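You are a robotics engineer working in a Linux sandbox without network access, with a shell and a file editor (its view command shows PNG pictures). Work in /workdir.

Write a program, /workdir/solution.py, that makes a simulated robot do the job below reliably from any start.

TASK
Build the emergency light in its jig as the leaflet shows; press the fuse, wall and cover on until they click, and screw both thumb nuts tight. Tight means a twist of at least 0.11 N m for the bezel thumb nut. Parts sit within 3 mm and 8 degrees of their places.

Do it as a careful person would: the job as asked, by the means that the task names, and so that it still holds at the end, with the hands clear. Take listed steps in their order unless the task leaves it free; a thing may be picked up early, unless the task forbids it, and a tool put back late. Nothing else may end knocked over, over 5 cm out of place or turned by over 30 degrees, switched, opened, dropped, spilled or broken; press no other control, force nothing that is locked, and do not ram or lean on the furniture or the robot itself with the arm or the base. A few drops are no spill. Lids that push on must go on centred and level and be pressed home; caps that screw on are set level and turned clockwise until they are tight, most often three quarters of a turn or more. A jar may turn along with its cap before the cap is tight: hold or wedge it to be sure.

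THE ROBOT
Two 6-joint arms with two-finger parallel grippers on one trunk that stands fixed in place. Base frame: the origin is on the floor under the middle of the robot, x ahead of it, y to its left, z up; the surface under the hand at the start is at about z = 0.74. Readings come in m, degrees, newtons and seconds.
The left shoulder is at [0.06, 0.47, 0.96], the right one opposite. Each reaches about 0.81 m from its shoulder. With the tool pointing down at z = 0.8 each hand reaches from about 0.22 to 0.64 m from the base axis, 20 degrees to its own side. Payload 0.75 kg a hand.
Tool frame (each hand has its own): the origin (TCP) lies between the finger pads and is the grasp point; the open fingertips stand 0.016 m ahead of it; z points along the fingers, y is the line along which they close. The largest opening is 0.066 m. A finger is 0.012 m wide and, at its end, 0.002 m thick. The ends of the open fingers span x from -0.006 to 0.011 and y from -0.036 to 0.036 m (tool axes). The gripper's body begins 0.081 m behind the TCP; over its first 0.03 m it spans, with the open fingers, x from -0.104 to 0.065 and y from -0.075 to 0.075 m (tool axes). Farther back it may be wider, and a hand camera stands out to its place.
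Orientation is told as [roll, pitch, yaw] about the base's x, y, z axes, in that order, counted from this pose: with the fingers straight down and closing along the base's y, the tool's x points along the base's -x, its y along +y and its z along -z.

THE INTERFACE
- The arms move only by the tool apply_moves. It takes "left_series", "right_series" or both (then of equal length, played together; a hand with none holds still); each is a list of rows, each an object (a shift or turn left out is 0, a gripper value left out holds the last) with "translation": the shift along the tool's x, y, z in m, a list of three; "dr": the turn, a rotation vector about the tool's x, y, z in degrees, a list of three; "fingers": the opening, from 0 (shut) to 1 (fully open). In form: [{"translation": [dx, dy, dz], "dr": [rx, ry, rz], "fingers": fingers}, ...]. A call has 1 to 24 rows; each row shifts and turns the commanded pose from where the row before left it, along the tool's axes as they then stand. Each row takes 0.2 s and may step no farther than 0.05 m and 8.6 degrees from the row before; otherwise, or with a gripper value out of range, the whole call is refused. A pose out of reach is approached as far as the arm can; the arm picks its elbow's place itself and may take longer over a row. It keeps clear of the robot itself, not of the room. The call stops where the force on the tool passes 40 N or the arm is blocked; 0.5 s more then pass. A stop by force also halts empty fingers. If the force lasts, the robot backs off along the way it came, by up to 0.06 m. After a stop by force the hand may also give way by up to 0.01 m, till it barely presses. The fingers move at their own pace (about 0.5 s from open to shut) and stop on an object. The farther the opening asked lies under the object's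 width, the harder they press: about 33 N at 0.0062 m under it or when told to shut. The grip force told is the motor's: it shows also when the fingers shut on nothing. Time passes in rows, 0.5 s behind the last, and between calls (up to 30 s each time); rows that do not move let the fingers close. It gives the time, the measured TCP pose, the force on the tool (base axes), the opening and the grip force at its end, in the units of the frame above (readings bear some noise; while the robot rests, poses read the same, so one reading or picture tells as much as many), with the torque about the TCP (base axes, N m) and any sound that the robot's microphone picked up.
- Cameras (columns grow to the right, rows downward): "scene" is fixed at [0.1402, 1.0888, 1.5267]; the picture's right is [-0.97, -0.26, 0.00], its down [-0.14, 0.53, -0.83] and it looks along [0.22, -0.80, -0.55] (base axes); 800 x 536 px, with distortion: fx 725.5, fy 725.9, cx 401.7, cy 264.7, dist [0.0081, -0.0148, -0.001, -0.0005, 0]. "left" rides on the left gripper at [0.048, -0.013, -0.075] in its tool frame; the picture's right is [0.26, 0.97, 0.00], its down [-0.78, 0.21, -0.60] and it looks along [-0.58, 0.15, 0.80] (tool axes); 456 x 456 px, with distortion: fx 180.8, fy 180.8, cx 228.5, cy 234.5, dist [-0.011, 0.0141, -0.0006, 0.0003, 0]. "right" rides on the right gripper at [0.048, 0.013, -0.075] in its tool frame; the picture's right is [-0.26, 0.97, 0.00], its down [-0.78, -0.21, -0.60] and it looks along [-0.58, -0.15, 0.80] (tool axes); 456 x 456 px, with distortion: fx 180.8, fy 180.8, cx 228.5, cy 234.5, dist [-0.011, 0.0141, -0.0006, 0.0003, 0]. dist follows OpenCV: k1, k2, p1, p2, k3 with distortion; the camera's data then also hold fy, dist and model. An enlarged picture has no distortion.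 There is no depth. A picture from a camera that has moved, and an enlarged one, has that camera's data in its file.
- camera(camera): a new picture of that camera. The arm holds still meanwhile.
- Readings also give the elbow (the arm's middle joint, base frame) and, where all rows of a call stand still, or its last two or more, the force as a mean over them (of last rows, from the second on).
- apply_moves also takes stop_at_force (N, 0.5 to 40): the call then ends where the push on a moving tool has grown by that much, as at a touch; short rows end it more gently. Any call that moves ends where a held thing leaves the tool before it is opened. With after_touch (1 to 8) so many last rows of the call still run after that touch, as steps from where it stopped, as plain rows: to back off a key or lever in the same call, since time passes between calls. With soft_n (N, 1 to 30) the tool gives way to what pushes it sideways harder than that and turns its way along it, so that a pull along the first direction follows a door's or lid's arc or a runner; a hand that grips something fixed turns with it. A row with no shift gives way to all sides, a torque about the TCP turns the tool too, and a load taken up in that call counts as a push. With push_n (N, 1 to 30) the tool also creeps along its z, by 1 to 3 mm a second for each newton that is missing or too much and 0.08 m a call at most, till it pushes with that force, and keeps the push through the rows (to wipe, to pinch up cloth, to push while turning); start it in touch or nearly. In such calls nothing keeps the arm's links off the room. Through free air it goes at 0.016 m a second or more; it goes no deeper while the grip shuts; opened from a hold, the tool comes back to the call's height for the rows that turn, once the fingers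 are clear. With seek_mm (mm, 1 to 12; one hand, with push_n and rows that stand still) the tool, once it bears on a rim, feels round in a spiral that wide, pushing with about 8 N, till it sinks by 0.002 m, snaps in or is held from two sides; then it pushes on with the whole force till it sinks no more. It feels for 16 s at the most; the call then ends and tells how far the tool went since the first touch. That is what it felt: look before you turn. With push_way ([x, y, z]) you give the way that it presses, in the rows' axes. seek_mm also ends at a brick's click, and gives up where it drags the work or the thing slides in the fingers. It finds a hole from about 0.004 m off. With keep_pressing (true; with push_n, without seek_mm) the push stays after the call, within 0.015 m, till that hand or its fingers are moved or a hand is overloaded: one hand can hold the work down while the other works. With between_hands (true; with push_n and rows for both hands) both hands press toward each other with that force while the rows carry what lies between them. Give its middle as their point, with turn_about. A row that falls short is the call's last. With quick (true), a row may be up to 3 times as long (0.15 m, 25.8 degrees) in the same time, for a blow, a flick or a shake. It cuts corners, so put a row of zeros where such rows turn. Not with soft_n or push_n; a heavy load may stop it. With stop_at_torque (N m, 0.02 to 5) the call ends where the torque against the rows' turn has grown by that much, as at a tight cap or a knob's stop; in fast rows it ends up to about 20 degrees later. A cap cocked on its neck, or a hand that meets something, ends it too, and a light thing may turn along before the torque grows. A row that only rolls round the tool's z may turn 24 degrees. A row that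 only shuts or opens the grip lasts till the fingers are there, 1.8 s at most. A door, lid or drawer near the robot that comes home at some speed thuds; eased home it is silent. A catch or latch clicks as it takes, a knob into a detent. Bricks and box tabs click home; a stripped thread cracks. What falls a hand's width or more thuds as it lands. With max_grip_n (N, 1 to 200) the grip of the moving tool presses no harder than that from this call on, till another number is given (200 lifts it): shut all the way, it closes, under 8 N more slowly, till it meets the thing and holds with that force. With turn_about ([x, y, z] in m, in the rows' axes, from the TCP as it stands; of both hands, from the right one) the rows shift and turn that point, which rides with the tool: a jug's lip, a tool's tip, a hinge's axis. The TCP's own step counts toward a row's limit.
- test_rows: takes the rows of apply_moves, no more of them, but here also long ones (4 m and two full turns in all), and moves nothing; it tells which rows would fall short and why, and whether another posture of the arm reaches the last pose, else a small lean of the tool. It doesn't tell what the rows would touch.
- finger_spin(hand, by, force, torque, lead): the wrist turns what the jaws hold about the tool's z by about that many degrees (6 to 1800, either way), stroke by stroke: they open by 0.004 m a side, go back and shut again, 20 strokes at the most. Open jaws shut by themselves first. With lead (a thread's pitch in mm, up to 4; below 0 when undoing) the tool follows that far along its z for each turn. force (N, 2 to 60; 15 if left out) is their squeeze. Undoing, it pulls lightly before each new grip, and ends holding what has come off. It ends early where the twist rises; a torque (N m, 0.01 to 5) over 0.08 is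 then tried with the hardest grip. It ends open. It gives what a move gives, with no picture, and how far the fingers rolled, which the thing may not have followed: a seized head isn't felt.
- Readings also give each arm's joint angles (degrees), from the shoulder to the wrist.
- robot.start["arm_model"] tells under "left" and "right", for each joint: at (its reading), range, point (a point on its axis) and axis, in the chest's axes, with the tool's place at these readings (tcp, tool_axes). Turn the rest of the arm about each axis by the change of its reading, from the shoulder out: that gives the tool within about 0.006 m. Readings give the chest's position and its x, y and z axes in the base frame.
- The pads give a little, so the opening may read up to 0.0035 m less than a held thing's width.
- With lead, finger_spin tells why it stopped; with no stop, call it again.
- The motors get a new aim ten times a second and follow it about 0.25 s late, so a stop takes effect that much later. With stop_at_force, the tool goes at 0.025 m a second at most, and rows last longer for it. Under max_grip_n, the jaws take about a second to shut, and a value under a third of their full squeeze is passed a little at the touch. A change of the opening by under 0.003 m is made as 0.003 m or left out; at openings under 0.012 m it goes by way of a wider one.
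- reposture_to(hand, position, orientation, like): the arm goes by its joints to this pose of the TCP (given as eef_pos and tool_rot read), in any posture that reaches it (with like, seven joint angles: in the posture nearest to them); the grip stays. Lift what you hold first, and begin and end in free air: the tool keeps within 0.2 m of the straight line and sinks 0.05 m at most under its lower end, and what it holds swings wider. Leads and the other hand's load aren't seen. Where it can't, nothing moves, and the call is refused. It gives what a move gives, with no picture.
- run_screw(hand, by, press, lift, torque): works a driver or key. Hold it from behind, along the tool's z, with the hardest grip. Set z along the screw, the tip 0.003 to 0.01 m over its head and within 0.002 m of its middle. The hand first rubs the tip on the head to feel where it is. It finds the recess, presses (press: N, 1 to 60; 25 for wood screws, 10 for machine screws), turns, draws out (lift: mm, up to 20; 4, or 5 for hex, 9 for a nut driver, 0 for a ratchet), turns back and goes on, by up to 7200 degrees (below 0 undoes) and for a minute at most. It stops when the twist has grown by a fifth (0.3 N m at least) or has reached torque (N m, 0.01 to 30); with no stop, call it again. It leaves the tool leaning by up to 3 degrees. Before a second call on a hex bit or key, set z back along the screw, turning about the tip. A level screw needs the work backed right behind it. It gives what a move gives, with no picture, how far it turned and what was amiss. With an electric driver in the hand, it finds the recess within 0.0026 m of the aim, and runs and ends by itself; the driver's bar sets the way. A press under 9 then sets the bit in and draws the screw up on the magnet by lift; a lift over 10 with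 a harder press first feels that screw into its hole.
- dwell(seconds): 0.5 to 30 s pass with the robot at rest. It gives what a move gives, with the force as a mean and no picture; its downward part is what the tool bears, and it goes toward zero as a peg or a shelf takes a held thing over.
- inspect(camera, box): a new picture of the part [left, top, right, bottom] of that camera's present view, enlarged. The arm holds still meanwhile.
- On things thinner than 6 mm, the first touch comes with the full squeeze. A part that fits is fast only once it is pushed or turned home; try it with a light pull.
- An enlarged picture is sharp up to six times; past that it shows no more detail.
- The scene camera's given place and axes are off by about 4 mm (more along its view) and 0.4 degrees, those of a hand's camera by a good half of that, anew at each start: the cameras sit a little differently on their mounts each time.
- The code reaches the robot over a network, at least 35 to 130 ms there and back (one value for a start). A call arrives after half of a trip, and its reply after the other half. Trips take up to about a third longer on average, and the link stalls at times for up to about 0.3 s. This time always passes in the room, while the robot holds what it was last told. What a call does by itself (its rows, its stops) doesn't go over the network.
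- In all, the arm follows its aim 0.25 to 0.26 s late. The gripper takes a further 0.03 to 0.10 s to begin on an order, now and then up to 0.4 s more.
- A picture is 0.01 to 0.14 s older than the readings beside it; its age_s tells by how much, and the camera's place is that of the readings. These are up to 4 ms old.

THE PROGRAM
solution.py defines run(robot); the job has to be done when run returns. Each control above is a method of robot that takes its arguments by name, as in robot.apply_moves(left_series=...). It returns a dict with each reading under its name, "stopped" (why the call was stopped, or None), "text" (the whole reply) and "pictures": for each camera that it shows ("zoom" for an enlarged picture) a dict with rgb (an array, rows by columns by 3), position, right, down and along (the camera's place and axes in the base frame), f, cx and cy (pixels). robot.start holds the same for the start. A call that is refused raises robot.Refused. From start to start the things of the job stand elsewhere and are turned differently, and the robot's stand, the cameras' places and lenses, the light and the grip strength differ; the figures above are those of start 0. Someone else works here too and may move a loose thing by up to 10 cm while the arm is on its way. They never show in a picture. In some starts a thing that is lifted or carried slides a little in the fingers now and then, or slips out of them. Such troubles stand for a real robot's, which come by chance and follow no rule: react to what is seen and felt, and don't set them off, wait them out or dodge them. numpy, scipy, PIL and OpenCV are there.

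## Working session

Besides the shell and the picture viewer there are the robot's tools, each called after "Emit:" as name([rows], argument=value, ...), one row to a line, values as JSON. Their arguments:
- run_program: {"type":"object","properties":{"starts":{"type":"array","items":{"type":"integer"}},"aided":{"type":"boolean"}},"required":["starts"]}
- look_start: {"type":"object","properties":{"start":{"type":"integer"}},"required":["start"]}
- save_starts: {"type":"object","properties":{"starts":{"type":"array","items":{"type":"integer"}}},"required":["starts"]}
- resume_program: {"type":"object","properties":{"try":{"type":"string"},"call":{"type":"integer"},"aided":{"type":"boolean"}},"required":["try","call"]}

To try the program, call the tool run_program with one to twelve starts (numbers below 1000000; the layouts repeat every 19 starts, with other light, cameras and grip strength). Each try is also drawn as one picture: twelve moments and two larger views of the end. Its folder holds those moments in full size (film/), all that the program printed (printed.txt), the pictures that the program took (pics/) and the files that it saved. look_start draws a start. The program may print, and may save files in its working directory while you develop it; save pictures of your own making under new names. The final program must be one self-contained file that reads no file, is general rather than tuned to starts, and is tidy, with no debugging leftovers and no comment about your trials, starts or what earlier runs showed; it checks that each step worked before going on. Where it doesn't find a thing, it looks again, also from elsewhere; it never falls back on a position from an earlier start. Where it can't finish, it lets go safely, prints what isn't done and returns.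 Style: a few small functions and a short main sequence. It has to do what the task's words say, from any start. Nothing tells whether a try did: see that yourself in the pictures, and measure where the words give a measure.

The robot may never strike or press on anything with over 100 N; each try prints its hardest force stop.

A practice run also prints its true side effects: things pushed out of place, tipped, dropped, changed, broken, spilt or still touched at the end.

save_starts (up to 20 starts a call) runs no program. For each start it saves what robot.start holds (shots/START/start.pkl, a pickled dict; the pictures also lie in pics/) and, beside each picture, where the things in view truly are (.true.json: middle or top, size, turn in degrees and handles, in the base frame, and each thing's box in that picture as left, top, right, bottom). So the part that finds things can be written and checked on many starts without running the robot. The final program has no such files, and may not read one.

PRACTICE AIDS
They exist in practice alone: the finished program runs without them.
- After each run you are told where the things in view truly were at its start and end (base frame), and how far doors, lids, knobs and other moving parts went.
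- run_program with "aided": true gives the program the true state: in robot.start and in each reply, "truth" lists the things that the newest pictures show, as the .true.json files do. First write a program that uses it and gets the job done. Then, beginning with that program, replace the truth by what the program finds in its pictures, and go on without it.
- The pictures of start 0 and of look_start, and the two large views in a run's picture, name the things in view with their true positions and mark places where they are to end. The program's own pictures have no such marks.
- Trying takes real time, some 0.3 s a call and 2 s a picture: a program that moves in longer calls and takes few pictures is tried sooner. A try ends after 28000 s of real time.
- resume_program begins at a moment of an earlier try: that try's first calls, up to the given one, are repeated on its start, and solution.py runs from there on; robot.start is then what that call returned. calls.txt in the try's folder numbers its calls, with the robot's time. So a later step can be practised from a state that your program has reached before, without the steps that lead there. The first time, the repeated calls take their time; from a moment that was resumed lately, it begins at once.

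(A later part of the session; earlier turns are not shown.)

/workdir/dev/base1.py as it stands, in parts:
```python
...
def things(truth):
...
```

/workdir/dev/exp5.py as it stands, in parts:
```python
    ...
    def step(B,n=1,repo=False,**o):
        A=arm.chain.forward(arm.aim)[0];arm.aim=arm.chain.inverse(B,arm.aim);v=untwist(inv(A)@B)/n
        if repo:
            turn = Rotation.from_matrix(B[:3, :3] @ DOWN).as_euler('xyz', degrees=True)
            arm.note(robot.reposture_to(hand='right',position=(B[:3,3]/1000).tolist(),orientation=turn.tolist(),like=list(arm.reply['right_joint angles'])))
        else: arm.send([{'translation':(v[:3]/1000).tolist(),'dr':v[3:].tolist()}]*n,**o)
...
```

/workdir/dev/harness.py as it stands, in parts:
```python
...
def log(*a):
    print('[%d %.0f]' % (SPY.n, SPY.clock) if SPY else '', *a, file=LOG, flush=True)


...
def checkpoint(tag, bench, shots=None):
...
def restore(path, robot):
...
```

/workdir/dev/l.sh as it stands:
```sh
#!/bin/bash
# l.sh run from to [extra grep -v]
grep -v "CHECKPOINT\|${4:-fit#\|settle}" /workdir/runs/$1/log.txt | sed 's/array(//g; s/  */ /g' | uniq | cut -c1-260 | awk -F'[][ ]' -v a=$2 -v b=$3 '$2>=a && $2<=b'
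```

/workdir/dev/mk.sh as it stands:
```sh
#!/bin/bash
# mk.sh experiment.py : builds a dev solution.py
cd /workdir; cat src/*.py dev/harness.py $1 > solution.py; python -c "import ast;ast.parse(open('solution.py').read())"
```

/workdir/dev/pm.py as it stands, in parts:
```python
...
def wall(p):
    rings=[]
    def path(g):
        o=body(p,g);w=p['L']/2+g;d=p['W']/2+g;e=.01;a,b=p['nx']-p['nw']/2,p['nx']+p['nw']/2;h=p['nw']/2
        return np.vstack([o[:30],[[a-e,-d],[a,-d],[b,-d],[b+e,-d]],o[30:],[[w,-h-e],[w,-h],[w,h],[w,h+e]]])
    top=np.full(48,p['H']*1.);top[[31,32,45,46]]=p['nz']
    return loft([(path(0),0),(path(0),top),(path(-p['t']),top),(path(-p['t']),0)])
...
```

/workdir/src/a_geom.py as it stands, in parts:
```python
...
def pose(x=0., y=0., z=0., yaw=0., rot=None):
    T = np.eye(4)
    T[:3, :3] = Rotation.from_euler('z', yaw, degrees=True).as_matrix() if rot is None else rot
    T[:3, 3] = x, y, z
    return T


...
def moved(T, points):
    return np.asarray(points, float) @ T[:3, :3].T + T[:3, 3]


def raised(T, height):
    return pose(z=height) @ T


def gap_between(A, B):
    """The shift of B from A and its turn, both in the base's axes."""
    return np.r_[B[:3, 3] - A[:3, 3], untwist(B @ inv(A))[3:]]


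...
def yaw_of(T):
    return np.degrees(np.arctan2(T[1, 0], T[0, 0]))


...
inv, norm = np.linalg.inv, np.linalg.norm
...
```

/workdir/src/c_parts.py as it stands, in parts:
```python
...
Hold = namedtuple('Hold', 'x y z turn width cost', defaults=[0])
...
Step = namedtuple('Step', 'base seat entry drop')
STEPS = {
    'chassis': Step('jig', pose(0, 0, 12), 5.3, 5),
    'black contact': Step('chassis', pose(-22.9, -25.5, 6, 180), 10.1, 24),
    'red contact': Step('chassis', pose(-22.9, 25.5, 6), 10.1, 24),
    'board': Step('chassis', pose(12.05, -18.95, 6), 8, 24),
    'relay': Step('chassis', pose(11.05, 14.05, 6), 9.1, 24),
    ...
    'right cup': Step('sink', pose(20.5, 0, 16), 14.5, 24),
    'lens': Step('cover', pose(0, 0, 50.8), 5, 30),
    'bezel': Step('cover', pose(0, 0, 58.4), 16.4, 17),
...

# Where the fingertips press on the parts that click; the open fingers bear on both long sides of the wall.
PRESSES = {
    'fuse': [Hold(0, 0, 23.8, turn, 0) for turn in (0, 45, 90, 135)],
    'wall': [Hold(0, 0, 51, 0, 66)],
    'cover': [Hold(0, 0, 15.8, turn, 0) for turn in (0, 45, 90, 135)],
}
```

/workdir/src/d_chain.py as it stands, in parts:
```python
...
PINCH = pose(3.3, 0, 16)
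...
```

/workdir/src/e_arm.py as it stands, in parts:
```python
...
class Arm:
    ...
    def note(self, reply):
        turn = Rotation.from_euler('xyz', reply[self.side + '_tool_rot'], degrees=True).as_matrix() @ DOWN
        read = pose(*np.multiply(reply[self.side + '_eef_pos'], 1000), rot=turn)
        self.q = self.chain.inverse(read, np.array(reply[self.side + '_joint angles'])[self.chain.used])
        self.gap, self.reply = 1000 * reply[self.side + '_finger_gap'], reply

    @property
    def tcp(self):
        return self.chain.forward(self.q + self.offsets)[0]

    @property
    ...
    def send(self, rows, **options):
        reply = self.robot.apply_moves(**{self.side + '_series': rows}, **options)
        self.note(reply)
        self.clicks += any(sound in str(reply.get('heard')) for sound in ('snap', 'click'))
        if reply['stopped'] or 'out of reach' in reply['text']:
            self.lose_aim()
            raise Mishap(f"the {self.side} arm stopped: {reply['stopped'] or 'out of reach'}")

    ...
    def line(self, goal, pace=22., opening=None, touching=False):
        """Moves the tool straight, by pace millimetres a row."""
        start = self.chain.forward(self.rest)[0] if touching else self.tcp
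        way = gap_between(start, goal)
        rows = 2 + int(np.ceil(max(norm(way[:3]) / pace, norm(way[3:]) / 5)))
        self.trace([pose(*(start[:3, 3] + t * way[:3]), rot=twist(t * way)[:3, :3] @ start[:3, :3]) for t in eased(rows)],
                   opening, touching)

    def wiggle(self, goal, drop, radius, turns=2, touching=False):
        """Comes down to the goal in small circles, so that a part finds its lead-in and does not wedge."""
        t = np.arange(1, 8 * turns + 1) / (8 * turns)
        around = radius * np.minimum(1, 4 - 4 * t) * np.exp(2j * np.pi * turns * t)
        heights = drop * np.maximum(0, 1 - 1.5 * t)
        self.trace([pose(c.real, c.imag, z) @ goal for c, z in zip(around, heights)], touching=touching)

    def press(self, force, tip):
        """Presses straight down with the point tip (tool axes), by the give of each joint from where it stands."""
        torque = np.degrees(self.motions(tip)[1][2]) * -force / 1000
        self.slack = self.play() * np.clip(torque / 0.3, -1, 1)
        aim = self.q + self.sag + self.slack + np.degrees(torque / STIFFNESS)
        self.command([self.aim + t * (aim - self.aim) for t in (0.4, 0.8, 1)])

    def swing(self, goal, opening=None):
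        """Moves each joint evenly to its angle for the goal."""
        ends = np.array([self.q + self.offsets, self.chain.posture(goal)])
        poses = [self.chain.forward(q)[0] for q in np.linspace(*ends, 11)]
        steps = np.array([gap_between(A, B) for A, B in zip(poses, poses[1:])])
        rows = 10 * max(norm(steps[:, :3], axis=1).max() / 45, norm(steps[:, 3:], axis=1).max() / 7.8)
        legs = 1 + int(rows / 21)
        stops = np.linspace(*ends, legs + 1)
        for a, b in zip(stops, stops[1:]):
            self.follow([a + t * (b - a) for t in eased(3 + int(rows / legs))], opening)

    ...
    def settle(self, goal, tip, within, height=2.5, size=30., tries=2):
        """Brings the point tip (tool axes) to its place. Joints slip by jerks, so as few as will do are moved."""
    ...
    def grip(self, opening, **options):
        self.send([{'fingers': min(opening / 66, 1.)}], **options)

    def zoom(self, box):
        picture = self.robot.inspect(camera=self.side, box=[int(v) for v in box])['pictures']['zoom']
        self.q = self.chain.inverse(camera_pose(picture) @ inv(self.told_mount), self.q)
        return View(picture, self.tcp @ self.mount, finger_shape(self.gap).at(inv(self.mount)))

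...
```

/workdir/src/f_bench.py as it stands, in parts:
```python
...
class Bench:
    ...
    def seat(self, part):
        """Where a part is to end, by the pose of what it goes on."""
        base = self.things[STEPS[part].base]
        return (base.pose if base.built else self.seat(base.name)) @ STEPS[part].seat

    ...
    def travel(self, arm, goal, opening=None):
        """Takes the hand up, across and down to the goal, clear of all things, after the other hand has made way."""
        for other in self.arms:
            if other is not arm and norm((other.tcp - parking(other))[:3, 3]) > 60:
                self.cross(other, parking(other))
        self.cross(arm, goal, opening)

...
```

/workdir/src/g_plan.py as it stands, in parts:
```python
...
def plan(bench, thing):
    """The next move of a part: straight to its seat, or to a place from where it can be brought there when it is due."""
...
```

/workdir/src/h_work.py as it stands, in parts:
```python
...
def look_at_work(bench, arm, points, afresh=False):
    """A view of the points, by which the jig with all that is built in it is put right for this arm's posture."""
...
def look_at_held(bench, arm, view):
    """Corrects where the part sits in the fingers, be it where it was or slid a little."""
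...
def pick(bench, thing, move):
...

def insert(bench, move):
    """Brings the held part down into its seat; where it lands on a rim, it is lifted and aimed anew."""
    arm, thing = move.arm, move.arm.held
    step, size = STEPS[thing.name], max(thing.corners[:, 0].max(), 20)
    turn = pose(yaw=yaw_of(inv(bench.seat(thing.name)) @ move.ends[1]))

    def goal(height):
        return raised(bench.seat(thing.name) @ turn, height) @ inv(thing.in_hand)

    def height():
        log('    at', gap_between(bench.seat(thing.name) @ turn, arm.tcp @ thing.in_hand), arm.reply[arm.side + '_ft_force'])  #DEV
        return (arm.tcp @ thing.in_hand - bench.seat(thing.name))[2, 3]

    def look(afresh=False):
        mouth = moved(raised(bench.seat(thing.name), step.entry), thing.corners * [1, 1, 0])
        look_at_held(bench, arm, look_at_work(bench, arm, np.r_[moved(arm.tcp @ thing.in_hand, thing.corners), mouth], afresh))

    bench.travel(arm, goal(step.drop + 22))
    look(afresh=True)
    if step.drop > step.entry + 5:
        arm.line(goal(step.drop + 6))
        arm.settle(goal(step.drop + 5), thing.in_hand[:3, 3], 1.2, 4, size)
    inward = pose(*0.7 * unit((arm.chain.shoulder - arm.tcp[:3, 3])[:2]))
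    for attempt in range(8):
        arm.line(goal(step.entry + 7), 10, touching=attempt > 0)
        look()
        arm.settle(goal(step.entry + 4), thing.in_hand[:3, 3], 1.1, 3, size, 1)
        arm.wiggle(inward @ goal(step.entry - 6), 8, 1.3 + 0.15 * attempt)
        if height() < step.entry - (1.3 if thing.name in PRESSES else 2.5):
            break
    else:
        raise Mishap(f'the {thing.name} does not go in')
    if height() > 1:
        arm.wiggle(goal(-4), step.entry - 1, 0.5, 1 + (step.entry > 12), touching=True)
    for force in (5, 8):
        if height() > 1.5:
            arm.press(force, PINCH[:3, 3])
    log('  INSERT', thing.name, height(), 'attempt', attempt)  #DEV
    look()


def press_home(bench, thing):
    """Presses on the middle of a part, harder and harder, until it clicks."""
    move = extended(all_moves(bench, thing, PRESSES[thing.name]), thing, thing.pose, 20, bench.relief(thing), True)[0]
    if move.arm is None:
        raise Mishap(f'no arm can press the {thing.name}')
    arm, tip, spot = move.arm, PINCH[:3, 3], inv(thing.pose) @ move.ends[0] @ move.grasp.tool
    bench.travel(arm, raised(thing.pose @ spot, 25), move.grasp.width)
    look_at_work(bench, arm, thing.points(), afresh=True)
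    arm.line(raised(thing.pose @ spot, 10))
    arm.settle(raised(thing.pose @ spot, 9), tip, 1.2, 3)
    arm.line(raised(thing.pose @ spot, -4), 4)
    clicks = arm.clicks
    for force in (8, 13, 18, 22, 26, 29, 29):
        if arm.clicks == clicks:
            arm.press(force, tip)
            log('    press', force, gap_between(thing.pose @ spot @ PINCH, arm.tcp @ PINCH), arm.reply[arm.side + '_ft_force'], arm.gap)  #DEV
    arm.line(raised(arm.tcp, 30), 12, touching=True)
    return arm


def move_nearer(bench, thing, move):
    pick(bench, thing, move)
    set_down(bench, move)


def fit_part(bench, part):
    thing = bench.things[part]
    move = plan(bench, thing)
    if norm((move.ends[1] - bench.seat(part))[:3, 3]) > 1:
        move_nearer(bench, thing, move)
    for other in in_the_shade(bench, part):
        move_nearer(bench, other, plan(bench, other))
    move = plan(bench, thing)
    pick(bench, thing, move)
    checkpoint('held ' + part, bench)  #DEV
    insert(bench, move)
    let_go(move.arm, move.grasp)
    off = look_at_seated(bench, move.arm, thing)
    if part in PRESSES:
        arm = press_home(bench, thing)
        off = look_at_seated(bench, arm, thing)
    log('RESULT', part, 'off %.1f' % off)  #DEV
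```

```bash
cd /workdir && cat src/b_vision.py
```

```text
# ---------------------------------------------------------------- fitting shapes to pictures

class View:
    """An enlarged picture, the pose of its camera, and the fingers that stand in its way (camera axes)."""

    def __init__(self, picture, camera, fingers=NOTHING):
        self.rgb, self.camera, self.fingers = picture['rgb'], camera, fingers
        self.f, self.centre = picture['f'], np.array([picture['cx'], picture['cy']])
        self.size = np.array(self.rgb.shape[1::-1])
        self.tone = cv2.GaussianBlur(np.log(self.rgb.astype(np.float32) + 25), (0, 0), max(0.8, self.f / 800))

    def pixels(self, P):
        return P[..., :2] / np.maximum(P[..., 2:], 1) * self.f + self.centre


def grain(tone, mask=None):
    """For each pixel, a vector of up to unit length at twice the angle of the edge there."""
    gx, gy = cv2.Sobel(tone, -1, 1, 0), cv2.Sobel(tone, -1, 0, 1)
    power = (gx * gx + gy * gy).sum(2)
    power += 8 * np.median(power if mask is None else power[mask]) + 1e-6
    return np.dstack([(gx * gx - gy * gy).sum(2) / power, (2 * gx * gy).sum(2) / power])


def doubled(normal):
    return np.stack([normal[..., 0] ** 2 - normal[..., 1] ** 2, 2 * normal[..., 0] * normal[..., 1]], -1).astype(np.float32)


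def hidden(P, tris):
    """Which points (camera axes) lie behind the triangles."""
    a, b, c = tris.transpose(1, 0, 2)
    volume = np.einsum('ij,ij->i', a, np.cross(b, c))
    front = volume < -1e-6
    dual = np.stack([np.cross(b, c), np.cross(c, a), np.cross(a, b)])[:, front] / volume[front, None]
    u, v, w = dual.astype(np.float32) @ P.T.astype(np.float32)
    return ((u >= 0) & (v >= 0) & (w >= 0) & (u + v + w > 1 + 0.5 / norm(P, axis=1))).any(0)


def edge_points(view, shape, T, others=NOTHING, most=700):
    """Points on the edges that the camera sees of the shape at T (camera axes), with their directions."""
    seen = shape.at(T)
    facing = np.einsum('ijk,ik->ij', seen.normals, seen.edges.mean(1)) < 0
    sharp = np.einsum('ij,ij->i', seen.normals[:, 0], seen.normals[:, 1]) < 0.9
    keep = (facing[:, 0] != facing[:, 1]) | (sharp & facing.any(1))
    keep = np.flatnonzero(keep & (seen.edges[..., 2].min(1) > 5))
    length = norm(np.diff(view.pixels(seen.edges[keep]), axis=1)[:, 0], axis=1)
    ends = np.cumsum(length)
    marks = np.arange(2, length.sum(), max(4, length.sum() / 6000))
    k = np.searchsorted(ends, marks)
    edges = shape.edges[keep[k]]
    way = edges[:, 1] - edges[:, 0]
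    P = edges[:, 1] - way * ((ends[k] - marks) / length[k])[:, None]
    uv = view.pixels(moved(T, P))
    k = np.flatnonzero(((uv > 4) & (uv < view.size - 5)).all(1))
    k = k[::1 + len(k) // (3 * most)]
    k = k[~hidden(moved(T, P[k]), np.r_[seen.tris, others.tris, view.fingers.tris])]
    return P[k], unit(way[k])


def project_edges(view, T, P, way):
    uv = view.pixels(moved(T, P))
    along = unit(view.pixels(moved(T, P + 0.1 * way)) - uv)
    return uv, np.c_[-along[:, 1], along[:, 0]]


def edge_candidates(view, uv, normal, reach):
    """Offsets along each normal at which the picture has an edge, and how clear that edge is (0 to 1)."""
    steps = np.arange(-reach - 2, reach + 3.)
    across = uv[:, None] + normal[:, None] * steps[:, None]
    along = np.c_[normal[:, 1], -normal[:, 0]][:, None]
    profile = sum(cv2.remap(view.tone, (across + s * along).astype(np.float32), None, cv2.INTER_LINEAR,
                            borderMode=cv2.BORDER_REPLICATE) for s in (-3, -1.5, 0, 1.5, 3)) / 5
    slope = norm(profile[:, 2:] - profile[:, :-2], axis=2)
    before, here, after = slope[:, :-2], slope[:, 1:-1], slope[:, 2:]
    peak = (here > before) & (here >= after)
    offset = steps[2:-2] + peak * 0.5 * (before - after) / np.minimum(before - 2 * here + after, -1e-9)
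    floor = np.maximum(3 * np.percentile(slope, 25), 0.15 * slope.max(1, keepdims=True))
    return offset, peak * here ** 3 / (here ** 3 + floor ** 3 + 1e-12)


def edge_jacobian(view, T, P, normal):
    """How far each edge point moves along its normal with a twist of the shape about its origin."""
    Q = moved(T, P)
    g = np.c_[normal, -(normal * Q[:, :2]).sum(1) / Q[:, 2]] * view.f / Q[:, 2:] @ T[:3, :3]
    return np.c_[g, np.radians(np.cross(P, g))]


def spread(shift, turn):
    """The covariance of a twist, from the deviations along and about the three axes."""
    return np.diag(np.r_[np.broadcast_to(shift, 3), np.broadcast_to(turn, 3)] ** 2.)


def likely_twists(view, T, P, way, cov, blur, count):
    """The twists, drawn from cov, that bring the most edge points onto edges of the picture."""
    field = cv2.GaussianBlur(grain(view.tone), (0, 0), blur)
    P, way = P[::1 + len(P) // 120], way[::1 + len(P) // 120]
    wanted, rng = doubled(project_edges(view, T, P, way)[1]), np.random.default_rng(0)
    root = np.linalg.cholesky(cov)

    def score(x):
        Q = P @ Rotation.from_rotvec(x[:, 3:], degrees=True).as_matrix().transpose(0, 2, 1) + x[:, None, :3]
        found = cv2.remap(field, view.pixels(moved(T, Q)).astype(np.float32), None, cv2.INTER_LINEAR)
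        return (found * wanted).sum(2).mean(1)

    draws = np.r_[np.zeros((1, 6)), rng.normal(0, 1.1, (2500, 6))]
    marks, best = score(draws @ root.T) * np.exp(-(draws ** 2).sum(1) / 100), []
    for _ in range(count):
        top = draws[marks.argmax()]
        marks[norm((draws - top) @ root.T @ edge_jacobian(view, T, P, project_edges(view, T, P, way)[1]).T, axis=1)
              < 2 * blur * np.sqrt(len(P))] = -1
        for step in (0.4, 0.2):
            near = np.r_[[top], top + rng.normal(0, step, (200, 6))]
            top = near[score(near @ root.T).argmax()]
        best.append(root @ top)
    return best


def settle_edges(view, T, P, way, cov, x, widths):
    """Draws the edge points onto the picture's edges. Gives the twist, its weight and the share of edges met."""
    prior = inv(cov)
    for width in widths:
        here = T @ twist(x)
        uv, normal = project_edges(view, here, P, way)
        offset, clear = edge_candidates(view, uv, normal, int(3 * width + 2))
        J, step = edge_jacobian(view, here, P, normal), np.zeros(6)
        for _ in range(5):
            miss = offset - (J @ step)[:, None]
            met = clear * np.exp(-(miss / width) ** 2 / 2)
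            w = met / (met.sum(1, keepdims=True) + 0.2) / (width ** 2 * max(5, len(P) / 60))
            weight = (J.T * w.sum(1)) @ J
            step += np.linalg.solve(weight + prior, J.T @ (w * miss).sum(1) - prior @ (x + step))
        x = untwist(twist(x) @ twist(step))
    return x, weight, met.max(1).mean()


Fit = namedtuple('Fit', 'pose weight match points')


def fit(view, shape, T, cov, others=NOTHING, tries=3):
    """The pose of a shape that is thought to be at T, give or take cov."""
    to_camera = inv(view.camera)
    seen, others = to_camera @ T, others.at(to_camera)
    P, way = edge_points(view, shape, seen, others)
    if len(P) < 25:
        return Fit(T, np.zeros((6, 6)), 0., 0)
    J = edge_jacobian(view, seen, P, project_edges(view, seen, P, way)[1])
    doubt = np.sqrt(((J @ cov) * J).sum(1).mean())
    finest = max(0.9, 0.3 * view.f / moved(seen, P)[:, 2].mean())
    blur = max(doubt / 7, finest)
    guesses = likely_twists(view, seen, P, way, cov, blur, tries) if doubt > 2 * finest else [np.zeros(6)]
    trials = [settle_edges(view, seen, P, way, cov, x, np.geomspace(1.5 * blur, finest, 4)) for x in guesses]
    x = max(trials, key=lambda t: t[2] - t[0] @ np.linalg.solve(cov, t[0]) / 300)[0]
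    P, way = edge_points(view, shape, seen @ twist(x), others)
    if len(P) < 25:
        return Fit(T, np.zeros((6, 6)), 0., 0)
    x, weight, match = settle_edges(view, seen, P, way, cov, x, [1.5 * finest, finest, finest])
    return Fit(T @ twist(x), weight, match, len(P))


# ---------------------------------------------------------------- searching the bench

TABLE = 740.
BENCH = np.array([[220., -600.], [820., 500.]])


class Survey:
    """The edges in some views, laid out as seen from above."""

    def __init__(self, views, area=BENCH):
        self.views, self.area, self.sheets = views, area, [self.flatten(view) for view in views]

    @staticmethod
    def flatten(view, cell=0.6):
        eye = view.camera[:3, 3]
        rays = np.c_[(rect(*view.size) + view.size / 2 - view.centre) / view.f, np.ones(4)] @ view.camera[:3, :3].T
        corners = eye[:2] + rays[:, :2] * (eye[2] - TABLE) / np.maximum(-rays[:, 2:], 0.7)
        low = corners.min(0)
        size = tuple(((corners.max(0) - low) / cell).astype(int))
        K = np.array([[view.f, 0, view.centre[0]], [0, view.f, view.centre[1]], [0, 0, 1]])
        warp = K @ (inv(view.camera) @ pose(*low, TABLE))[:3, [0, 1, 3]] * [cell, cell, 1]
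        free = np.zeros(view.rgb.shape[:2], np.uint8)
        free[3:-3, 3:-3] = 1
        for tri in view.fingers.tris[view.fingers.tris[..., 2].min(1) > 2]:
            cv2.fillConvexPoly(free, view.pixels(tri).astype(np.int32), 0)
        tone, free = (cv2.warpPerspective(a, warp, size, flags=cv2.WARP_INVERSE_MAP | cv2.INTER_LINEAR)
                      for a in (view.tone, cv2.erode(free, np.ones((7, 7)))))
        return np.dstack([grain(tone, free > 0), np.ones_like(free)]) * free[..., None], low, cell, eye

    def erase(self, corners):
        """Takes the edges of a thing out, so that no other is seen in them."""
        for sheet, low, fine, eye in self.sheets:
            P = corners[corners[:, 2] < eye[2] - 60]
            shadow = eye[:2] + (P[:, :2] - eye[:2]) * (eye[2] - TABLE) / (eye[2] - P[:, 2:])
            hull = cv2.convexHull(((shadow - low) / fine).astype(np.int32))
            cv2.fillConvexPoly(sheet, hull, (0, 0, 0))
            cv2.polylines(sheet, [hull], True, (0, 0, 0), int(7 / fine))

    def layer(self, z, cell):
        """The mean edge directions at height z, and how many views show each place; rows run along y."""
        total = 0
        for sheet, low, fine, eye in self.sheets:
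            gain = (eye[2] - TABLE) / (eye[2] - z)
            warp = np.c_[np.eye(2) * gain, eye[:2] + (self.area[0] - eye[:2]) * gain - low] / fine
            total = total + cv2.warpAffine(sheet, warp, tuple(np.ptp(self.area, axis=0).astype(int)),
                                           flags=cv2.WARP_INVERSE_MAP | cv2.INTER_LINEAR)
        mean = cv2.GaussianBlur(total[..., :2] / np.maximum(total[..., 2:], 1), (0, 0), 0.6 * cell)
        return np.ascontiguousarray(mean[::cell, ::cell]), total[::cell, ::cell, 2]

    def room(self):
        """For each square millimetre, how far the nearest edge or unseen place is."""
        edges, shown = self.layer(TABLE + 4, 1)
        bare = (norm(cv2.GaussianBlur(edges, (0, 0), 1.5), axis=2) < 0.2) & (shown > 0.5)
        return cv2.distanceTransform(np.pad(bare[1:-1, 1:-1], 1).astype(np.uint8), cv2.DIST_L2, 3)

    def search(self, shape, yaws, count, fine=False):
        """The poses at which the shape's level edges are met best on all its sides; yaws is the range to try."""
        above = View({'rgb': np.zeros((456, 456, 3)), 'f': 380, 'cx': 228, 'cy': 228}, pose(0, 0, 400, rot=DOWN))
        P, way = edge_points(above, shape, inv(above.camera))
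        level = np.flatnonzero((abs(way[:, 2]) < 0.1) & (P[:, 2] < 100))
        radius = norm(P[level, :2], axis=1).max()
        cell = 3 if radius > 60 and not fine else 2 if radius > 30 else 1
        level = level[np.linspace(0, len(level) - 1, 200 if fine else 70).astype(int)]
        heights = 2 + 2 * np.round(P[level, 2] / 2)
        pad = int(radius / cell) + 2
        layers = {z: np.pad(self.layer(TABLE + z, cell)[0], ((pad, pad), (pad, pad), (0, 0))) for z in set(heights)}
        rows, columns = np.array(layers[heights[0]].shape[:2]) - 2 * pad
        P, way, lengthwise = P[level], way[level], abs(way[level, 0]) > abs(way[level, 1])
        _, sides, counts = np.unique(2 * lengthwise + (np.where(lengthwise, P[:, 1], P[:, 0]) > 0), False, True, True)
        best, turn = np.full((rows, columns), -1, np.float32), np.zeros((rows, columns))
        for yaw in np.arange(*yaws, np.clip(np.degrees(1.5 * cell / radius), 1.5, 15)):
            spots = np.round(moved(pose(yaw=yaw), P)[:, :2] / cell).astype(int) + pad
            met = np.zeros((len(counts), rows, columns, 2), np.float32)
            for (i, j), z, side, wanted in zip(spots, heights, sides, -doubled(moved(pose(yaw=yaw), way))):
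                met[side] += cv2.multiply(layers[z][j:j + rows, i:i + columns], (*(wanted / counts[side]).tolist(), 0, 0))
            met = met[..., 0] + met[..., 1]
            score = 0.7 * met.min(0) + 0.3 * met.mean(0)
            turn[score > best] = yaw
            best = np.maximum(best, score)
        found = []
        for _ in range(count):
            j, i = np.unravel_index(best.argmax(), best.shape)
            found.append((best[j, i], pose(*(self.area[0] + (i * cell, j * cell)), TABLE + 2, turn[j, i])))
            cv2.circle(best, (int(i), int(j)), max(pad // 2, 12 // cell), -1, -1)
        return found
```

View /workdir/start0/pics/000_scene.png

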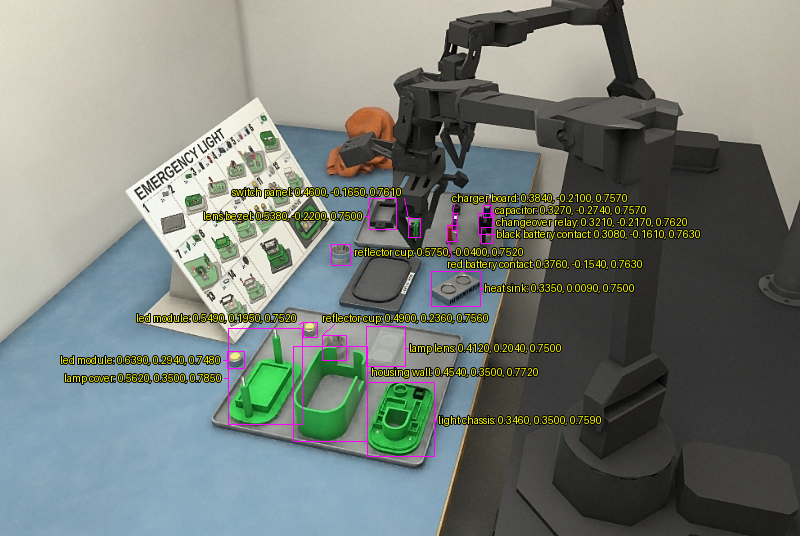

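```bash
cd /workdir && ls runs/024_start0 runs/024_start0/film; dev/l.sh 024_start0 292 336 | head -80; cat dev/lib2.py
```

```text
runs/024_start0:
calls.txt
ck_bezel.pkl
ck_cover.pkl
ck_held_bezel.pkl
ck_held_cover.pkl
ck_held_left_cup.pkl
ck_held_left_led.pkl
ck_held_lens.pkl
ck_held_right_cup.pkl
ck_held_right_led.pkl
ck_held_sink.pkl
ck_held_socket.pkl
ck_held_switch.pkl
ck_held_wall.pkl
ck_left_cup.pkl
ck_left_led.pkl
ck_lens.pkl
ck_nuts.pkl
ck_right_cup.pkl
ck_right_led.pkl
ck_sink.pkl
ck_socket.pkl
ck_switch.pkl
ck_wall.pkl
film
film.png
fits
log.txt
pics
printed.txt
solution.py

runs/024_start0/film:
00_314s.png
01_350s.png
02_390s.png
03_412s.png
04_461s.png
05_512s.png
06_568s.png
07_630s.png
08_701s.png
09_739s.png
10_821s.png
11_880s.png
[292 0] PLAN wall left cost 1.8 direct 1.8 lean 15 grasp [ 0. -36.8 39.29] 0 to [479.55 16.6 757.76] -91 stretch [374, 556] room [[8, 8], [4, 8]]
[305 416] gripped wall gap 2.5 width 3.4 slip [-0.57 1.71 0.18 -0.04 0.09 -0.06] 33.2
[308 420] held [0.89, 0.9] [-0.35 0.29 0.12 0.14 0.11 -0.03]
[312 424] held [0.83, 0.61] [-2.09 -1.37 0.33 -1.49 1.56 1.09]
[314 430] at [ 1.07 -0.03 1.84 -0.02 -0.27 0.07] [8.2, -9.4, -2.6]
[315 432] at [ 1.41 -0.84 1.22 -0.31 -0.07 0.12] [5.5, -6.9, -0.4]
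[315 432] INSERT wall 1.2188546890671432 attempt 0
[316 432] held [0.92, 0.92] [-0.18 -0.3 0.15 -0.22 0.22 -0.01]
[320 436] seated [(0.83, [ 0.16, -0.21, 1.4 , -0.24, 0.06, 0.22])), (0.85, [ 0.19, -0.31, 1.61, -0.31, 0.03, 0.28])), (0.85, [ 0.2 , -0.33, 1.62, -0.33, 0.02, 0.28]))] ([474., 20., 787.]), 'yaw', -90.0, 'tilt', 0, [0.759, 0.815]) ([474., 20., 767.]), 'yaw', -9
[327 445] press 8 [ 3.62 -0.58 2.87 -0.73 -0.93 -0.18] [-0.5, 0.0, 10.2] 65.9
[328 446] press 13 [ 3.52 -0.35 2.84 -0.54 -1.03 -0.44] [-2.5, 1.3, 15.8] 65.69999999999999
[329 447] press 18 [ 3.56 -0.24 2.55 -0.44 -1.32 -0.81] [-3.8, 2.5, 19.5] 65.69999999999999
[330 448] press 22 [ 3.58 0.28 2.43 -0.34 -1.51 -1.33] [7.8, -6.4, 24.7] 65.5
[331 450] press 26 [ 3.65 0.51 2.24 -0.15 -1.89 -1.67] [-4.4, 3.3, 25.9] 65.4
[332 451] press 29 [ 3.58 0.73 2.03 -0.06 -2.08 -1.98] [6.7, -5.0, 30.3] 65.4
[333 452] press 29 [ 3.51 0.73 1.84 -0.07 -2.28 -2.3 ] [12.5, -9.9, 32.7] 65.19999999999999
[335 454] seated [(0.84, [-0.05, -0.13, 1.29, 0.02, -0.03, 0.43])), (0.85, [-0.06, -0.15, 1.44, 0.01, -0.03, 0.43])), (0.85, [-0.06, -0.16, 1.43, 0. , -0.03, 0.43]))] ([474., 20., 787.]), 'yaw', -90.0, 'tilt', 0, [0.759, 0.815]) ([474., 20., 767.]), 'yaw', -90
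[335 454] RESULT wall off 1.3
[335 454] PLAN socket right cost 2.4 direct 2.4 lean 15 grasp [ 0. 0. 25.79] 0 to [478.6 -50.89 780.55] 0 stretch [489, 560] room [[8, 8], [4, 8]]
import os,glob
os.makedirs('/tmp/w',exist_ok=True);os.chdir('/tmp/w')
for f in sorted(glob.glob('/workdir/src/*.py')): exec(compile(open(f).read(),f,'exec'))
exec(open('/workdir/dev/harness.py').read())
exec('\n'.join(open('/workdir/dev/lib.py').read().split('\n')[2:]))
QUIET=False
def log(*a):
    if not QUIET: print(*a)
def record(*a): pass
def checkpoint(*a): pass
def fitpic(run,k,size=300,gamma=.7,dots=True):
    d=pickle.load(open(glob.glob(f'/workdir/runs/{run}/fits/%04d.pkl'%k)[0],'rb'));im=(255*(cv2.imdecode(d['jpg'],1)/255.)**gamma).astype(np.uint8)
    s=size/456;im=cv2.resize(im,(size,size),interpolation=cv2.INTER_AREA if s<1 else cv2.INTER_CUBIC)
    if dots:
        for u in (d['uv']+.5)*s-.5: cv2.circle(im,(int(u[0]*16),int(u[1]*16)),9,(255,0,255),-1,cv2.LINE_AA,4)
    cv2.putText(im,'%d %s %.2f'%(k,d['name'],d['match']),(3,12),0,.42,(255,255,0));return im
```

```bash
cd /workdir && python - <<'EOF'
import re
p='src/c_parts.py'; s=open(p).read()
s=s.replace("'lens': Step('cover', pose(0, 0, 50.8), 5, 30),","'lens': Step('cover', pose(0, 0, 52.3), 5, 28),")
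s=s.replace("""# Where the fingertips press on the parts that click; the open fingers bear on both long sides of the wall.""","""# Where the fingertips press on the parts that click; inside the wall they spread to bear on both its long sides.""")
s=s.replace("'wall': [Hold(0, 0, 51, 0, 66)],","'wall': [Hold(0, 0, 46, 0, 42)],")
open(p,'w').write(s)
p='src/e_arm.py'; s=open(p).read()
s=s.replace("""        self.gap, self.reply = 1000 * reply[self.side + '_finger_gap'], reply
""","""        self.gap, self.reply = 1000 * reply[self.side + '_finger_gap'], reply
        self.listen(reply)

    def listen(self, reply):
        self.clicks += any(sound in str(reply.get('heard')) for sound in ('snap', 'click'))
""")
s=s.replace("""        self.clicks += any(sound in str(reply.get('heard')) for sound in ('snap', 'click'))
        if reply['stopped']""","""        if reply['stopped']""")
s=s.replace("""        picture = self.robot.inspect(camera=self.side, box=[int(v) for v in box])['pictures']['zoom']
""","""        reply = self.robot.inspect(camera=self.side, box=[int(v) for v in box])
        picture = reply['pictures']['zoom']
        self.listen(reply)
""")
s=s.replace("""    def swing(self, goal""","""    def press_to_click(self, tip):
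        clicks = self.clicks
        for force in (8, 13, 18, 22, 25, 28, 28):
            if self.clicks == clicks:
                self.press(force, tip)
                log('    press', force, self.tcp[:3, 3], self.reply[self.side + '_ft_force'], self.gap)  #DEV
        return self.clicks > clicks

    def swing(self, goal""")
open(p,'w').write(s)
p='src/h_work.py'; s=open(p).read()
s=s.replace("""    log('  INSERT', thing.name""","""    if thing.name == 'fuse' and arm.clicks == clicks:
        arm.press_to_click(PINCH[:3, 3])
    log('  INSERT', thing.name""")
s=s.replace("""    bench.travel(arm, goal(step.drop + 22))
    look(afresh=True)
""","""    bench.travel(arm, goal(step.drop + 22))
    look(afresh=True)
    clicks = arm.clicks
""")
a=s.index("    arm.line(raised(thing.pose @ spot, -4), 4)");b=s.index("def move_nearer")
s=s[:a]+"""    arm.line(raised(thing.pose @ spot, 0 if gap else -4), 4)
    if gap:
        arm.grip(66)
        log('    spread', arm.gap, gap_between(thing.pose @ spot @ PINCH, arm.tcp @ PINCH))  #DEV
    arm.press_to_click(tip)
    arm.press(0, tip)
    arm.grip(gap)
    arm.line(raised(arm.tcp, 30), 12, touching=True)
    return arm


"""+s[b:]
s=s.replace("""    bench.travel(arm, raised(thing.pose @ spot, 25), move.grasp.width)
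""","""    gap = move.grasp.width
    bench.travel(arm, raised(thing.pose @ spot, 25), gap)
""")
s=s.replace("""    if part in PRESSES:
        arm = press_home""","""    if part in PRESSES and (off > 0.8 or move.arm.clicks == clicks):
        arm = press_home""")
s=s.replace("""    insert(bench, move)
    let_go""","""    clicks = move.arm.clicks
    insert(bench, move)
    let_go""")
open(p,'w').write(s)
EOF
cat > dev/exp13.py <<'EOF'
LIMIT=900
def dev_run(robot):
    bench,_,_=restore('/workdir/runs/023_start0/ck_wall.pkl',robot)
    fit_part(bench,'wall')
    checkpoint('socket',bench)
EOF
dev/mk.sh dev/exp13.py; tail -3 runs/023_start0/calls.txt; grep -n CHECKPOINT runs/023_start0/log.txt
```

```text
387 539.8 s apply_moves
388 541.0 s apply_moves
389 542.1 s apply_moves
1:[237 0] CHECKPOINT fuse call 237
13:[249 332] CHECKPOINT held fuse call 249
36:[265 354] CHECKPOINT capacitor call 265
45:[272 366] CHECKPOINT held capacitor call 272
77:[292 396] CHECKPOINT wall call 292
89:[304 418] CHECKPOINT held wall call 304
```

Emit:
resume_program(try="023_start0", call=292, aided=true)

```text
start 0: the program ran to its end; ended at 462 s after 42 calls; force stops 0; side effects: none; picture: runs/028_start0/film.png
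truly, at the start (base frame, m): light chassis middle [0.346, 0.35, 0.759], turned -90.0 degrees; heat sink middle [0.335, 0.009, 0.75], turned -120.0 degrees; lamp lens middle [0.412, 0.204, 0.75], turned -90.0 degrees; reflector cup middle [0.49, 0.236, 0.756], turned -90.0 degrees; led module middle [0.639, 0.294, 0.748], turned 173.0 degrees; reflector cup middle [0.575, -0.04, 0.752], turned 43.0 degrees; led module middle [0.549, 0.195, 0.752], turned 0.0 degrees; lens bezel middle [0.538, -0.22, 0.75], turned -84.0 degrees; red battery contact middle [0.376, -0.154, 0.763], turned -84.0 degrees; black battery contact middle [0.308, -0.161, 0.763], turned -84.0 degrees; changeover relay middle [0.321, -0.217, 0.762], turned -84.0 degrees; charger board middle [0.384, -0.21, 0.757], turned -84.0 degrees; capacitor middle [0.327, -0.274, 0.757], turned -84.0 degrees; switch panel middle [0.46, -0.165, 0.761], turned -84.0 degrees; housing wall middle [0.454, 0.35, 0.772], turned -90.0 degrees; lamp cover middle [0.562, 0.35, 0.785], turned -90.0 degrees
truly, at the end (base frame, m): light chassis middle [0.474, 0.02, 0.767], turned -90.0 degrees; heat sink middle [0.335, 0.009, 0.75], turned -120.0 degrees; lamp lens middle [0.412, 0.204, 0.75], turned -90.0 degrees; reflector cup middle [0.49, 0.236, 0.756], turned -90.0 degrees; led module middle [0.639, 0.294, 0.748], turned 173.0 degrees; reflector cup middle [0.575, -0.04, 0.752], turned 43.0 degrees; led module middle [0.549, 0.195, 0.752], turned 0.0 degrees; lens bezel middle [0.536, -0.22, 0.75], turned -84.0 degrees; red battery contact middle [0.494, 0.043, 0.777], turned -90.0 degrees; black battery contact middle [0.454, 0.043, 0.777], turned 90.0 degrees; changeover relay middle [0.488, 0.009,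 0.776], turned -90.0 degrees; charger board middle [0.453, 0.008, 0.771], turned -90.0 degrees; capacitor middle [0.488, -0.028, 0.771], turned -118.0 degrees; switch panel middle [0.458, -0.166, 0.761], turned -84.0 degrees; socket panel middle [0.462, -0.238, 0.761], turned -84.0 degrees; housing wall middle [0.474, 0.02, 0.786], turned -90.0 degrees
END calls 334 clock 462.3 real 58 cpu 12
```

```bash
cd /workdir; dev/l.sh 028_start0 292 340
```

```text
[292 0] PLAN wall left cost 1.8 direct 1.8 lean 15 grasp [ 0. -36.8 39.29] 0 to [479.55 16.6 757.76] -91 stretch [374, 556] room [[8, 8], [4, 8]]
[304 418] gripped wall gap 2.5 width 3.4 slip [-0.14 1.77 -0.17 -0.05 0.25 -0.22] 33.0
[307 422] held [0.89, 0.89] [-0.26 0.36 0.05 0.18 0.13 -0.05]
[310 426] held [0.88, 0.88] [-0.04 0.04 -0.11 -0.07 0.03 0.09]
[312 432] at [ 1. 0.04 1.67 -0.24 -0.3 -0.13] [7.0, -6.9, -3.1]
[313 434] at [ 1.22 -0.62 1.42 -0.44 -0.2 0.04] [11.7, -12.7, -0.1]
[313 434] INSERT wall 1.417418223970003 attempt 0
[314 434] held [0.91, 0.92] [-0.36 -0.45 0.43 -0.16 0.33 -0.04]
[318 439] seated [(0.83, [ 0.18, -0.27, 1.32, -0.22, 0. , 0.07])), (0.84, [ 0.2 , -0.35, 1.5 , -0.27, -0.02, 0.11])), (0.84, [ 0.21, -0.37, 1.52, -0.29, -0.04, 0.11]))] ([474., 20., 787.]), 'yaw', -90.0, 'tilt', 0, [0.759, 0.815]) ([474., 20., 767.]), 'yaw', -
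[326 454] spread 58.1 [ 0.66 -0.04 -0.3 0.18 -0.02 -0.12]
[327 455] press 8 [479.8 19.78 822.81] [-3.9, 2.7, 9.1] 58.1
[328 456] press 13 [480.1 19.88 822.79] [-5.8, 3.7, 15.0] 58.1
[329 457] press 18 [479.99 20.07 822.58] [3.8, -3.8, 19.1] 58.1
[330 458] TEXT apply_moves ['heard: snap'] 'snap'
[330 458] press 22 [480. 19.69 821.79] [-1.3, 0.2, 21.4] 58.3
[334 462] seated [(0.79, [ 0.21, 0.13, -0.05, 0.04, 0. , 0.49])), (0.79, [ 0.22, 0.15, -0.05, 0.06, -0. , 0.51])), (0.79, [ 0.23, 0.16, -0.04, 0.07, -0.02, 0.51]))] ([474., 20., 786.]), 'yaw', -90.0, 'tilt', 0, [0.758, 0.814]) ([474., 20., 767.]), 'yaw', -90.0
[334 462] RESULT wall off 0.1
```

```bash
cd /workdir && cat > dev/exp14.py <<'EOF'
LIMIT=900
def dev_run(robot):
    bench,_,_=restore('/workdir/runs/028_start0/ck_socket.pkl',robot)
    fit_part(bench,'cover')
    fit_part(bench,'bezel')
    checkpoint('nuts',bench)
    thing=bench.things['right nut']
    move=plan(bench,thing)
    pick(bench,thing,move)
    checkpoint('held nut',bench)
    arm, thing = move.arm, move.arm.held
    step, size = STEPS[thing.name], 20
    turn = pose(yaw=yaw_of(inv(bench.seat(thing.name)) @ move.ends[1]))
    def goal(height):
        return raised(bench.seat(thing.name) @ turn, height) @ inv(thing.in_hand)
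    def height():
        log('    at', gap_between(bench.seat(thing.name) @ turn, arm.tcp @ thing.in_hand), arm.reply[arm.side + '_ft_force'])  #DEV
        return (arm.tcp @ thing.in_hand - bench.seat(thing.name))[2, 3]
    def look(afresh=False):
        mouth = moved(raised(bench.seat(thing.name), step.entry), thing.corners * [1, 1, 0])
        look_at_held(bench, arm, look_at_work(bench, arm, np.r_[moved(arm.tcp @ thing.in_hand, thing.corners), mouth], afresh))
    bench.travel(arm, goal(step.drop + 22))
    look(True)
    for attempt in range(4):
        arm.line(goal(step.entry + 7), 10, touching=attempt > 0)
        look()
        arm.settle(goal(step.entry + 4), thing.in_hand[:3, 3], 1.1, 3, size, 1)
        arm.wiggle(goal(step.entry - 6), 8, 1.0)
        if height() < step.entry - 1.5: break
    look()
    for f in (5,8):
        arm.press(f,PINCH[:3,3]); height()
    look()
    checkpoint('on',bench)
EOF
dev/mk.sh dev/exp14.py
```

```text
(no output)
```

Emit:
resume_program(try="028_start0", call=334, aided=true)

```text
start 0: the program ran to its end; ended at 479 s after 8 calls; force stops 1, the hardest at 40 N; side effects: el cover is still touched; picture: runs/029_start0/film.png
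truly, at the start (base frame, m): light chassis middle [0.346, 0.35, 0.759], turned -90.0 degrees; heat sink middle [0.335, 0.009, 0.75], turned -120.0 degrees; lamp lens middle [0.412, 0.204, 0.75], turned -90.0 degrees; reflector cup middle [0.49, 0.236, 0.756], turned -90.0 degrees; led module middle [0.639, 0.294, 0.748], turned 173.0 degrees; reflector cup middle [0.575, -0.04, 0.752], turned 43.0 degrees; led module middle [0.549, 0.195, 0.752], turned 0.0 degrees; lens bezel middle [0.538, -0.22, 0.75], turned -84.0 degrees; red battery contact middle [0.376, -0.154, 0.763], turned -84.0 degrees; black battery contact middle [0.308, -0.161, 0.763], turned -84.0 degrees; changeover relay middle [0.321, -0.217, 0.762], turned -84.0 degrees; charger board middle [0.384, -0.21, 0.757], turned -84.0 degrees; capacitor middle [0.327, -0.274, 0.757], turned -84.0 degrees; switch panel middle [0.46, -0.165, 0.761], turned -84.0 degrees; housing wall middle [0.454, 0.35, 0.772], turned -90.0 degrees; lamp cover middle [0.562, 0.35, 0.785], turned -90.0 degrees
truly, at the end (base frame, m): light chassis middle [0.474, 0.02, 0.767], turned -90.0 degrees; heat sink middle [0.335, 0.009, 0.75], turned -120.0 degrees; lamp lens middle [0.412, 0.204, 0.75], turned -90.0 degrees; reflector cup middle [0.49, 0.236, 0.756], turned -90.0 degrees; led module middle [0.639, 0.294, 0.748], turned 173.0 degrees; reflector cup middle [0.575, -0.04, 0.752], turned 43.0 degrees; led module middle [0.549, 0.195, 0.752], turned 0.0 degrees; lens bezel middle [0.536, -0.22, 0.75], turned -84.0 degrees; red battery contact middle [0.494, 0.043, 0.777], turned -90.0 degrees; switch panel middle [0.458, -0.166, 0.761], turned -84.0 degrees; socket panel middle [0.462, -0.238, 0.761], turned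 -84.0 degrees; housing wall middle [0.474, 0.02, 0.786], turned -90.0 degrees; lamp cover middle [0.565, 0.35, 0.785], turned -90.0 degrees; bezel thumb nut middle [0.39, -0.272, 0.754], turned -84.0 degrees; bezel thumb nut middle [0.396, -0.321, 0.754], turned -84.0 degrees; housing parts tray middle [0.454, 0.288, 0.746], turned -90.0 degrees
self.send(rows[first:first + 24])
    ~~~~~~~~~^^^^^^^^^^^^^^^^^^^^^^^^
  File "solution.py", line 750, in send
    raise Mishap(f"the {self.side} arm stopped: {reply['stopped'] or 'out of reach'}")
<run_path>.Mishap: the left arm stopped: stopped in row 2 (left hand): the force on the tool passed its limit at 40 N (the readings are from after the stop); the commanded pose is now the measured one

END calls 342 clock 478.6 real 16 cpu 7
```

```bash
cd /workdir; dev/l.sh 029_start0 334 540 settle | cut -c1-200
```

```text
[334 0] PLAN cover left cost 3.1 direct 3.1 lean 20 grasp [-18. 0. 9.71] 0 to [479.33 16.09 809.38] -90 stretch [511, 560] room [[8, 8], [4, 8]]
[337 472] fit#0 cover m=0.52 n=976 d=[-0.99 0.13 -0.58 0.01 -0.12 -0.15]
[339 474] fit#1 cover m=0.48 n=1009 d=[ 0.1 -0.36 -0.56 0.06 0.05 -0.04]
[342 479] TEXT apply_moves ['stopped in row 2 (left hand): the force on the tool passed its limit at 40 N (the readings are from after the stop); the commanded pose is now the measured one'] None
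```

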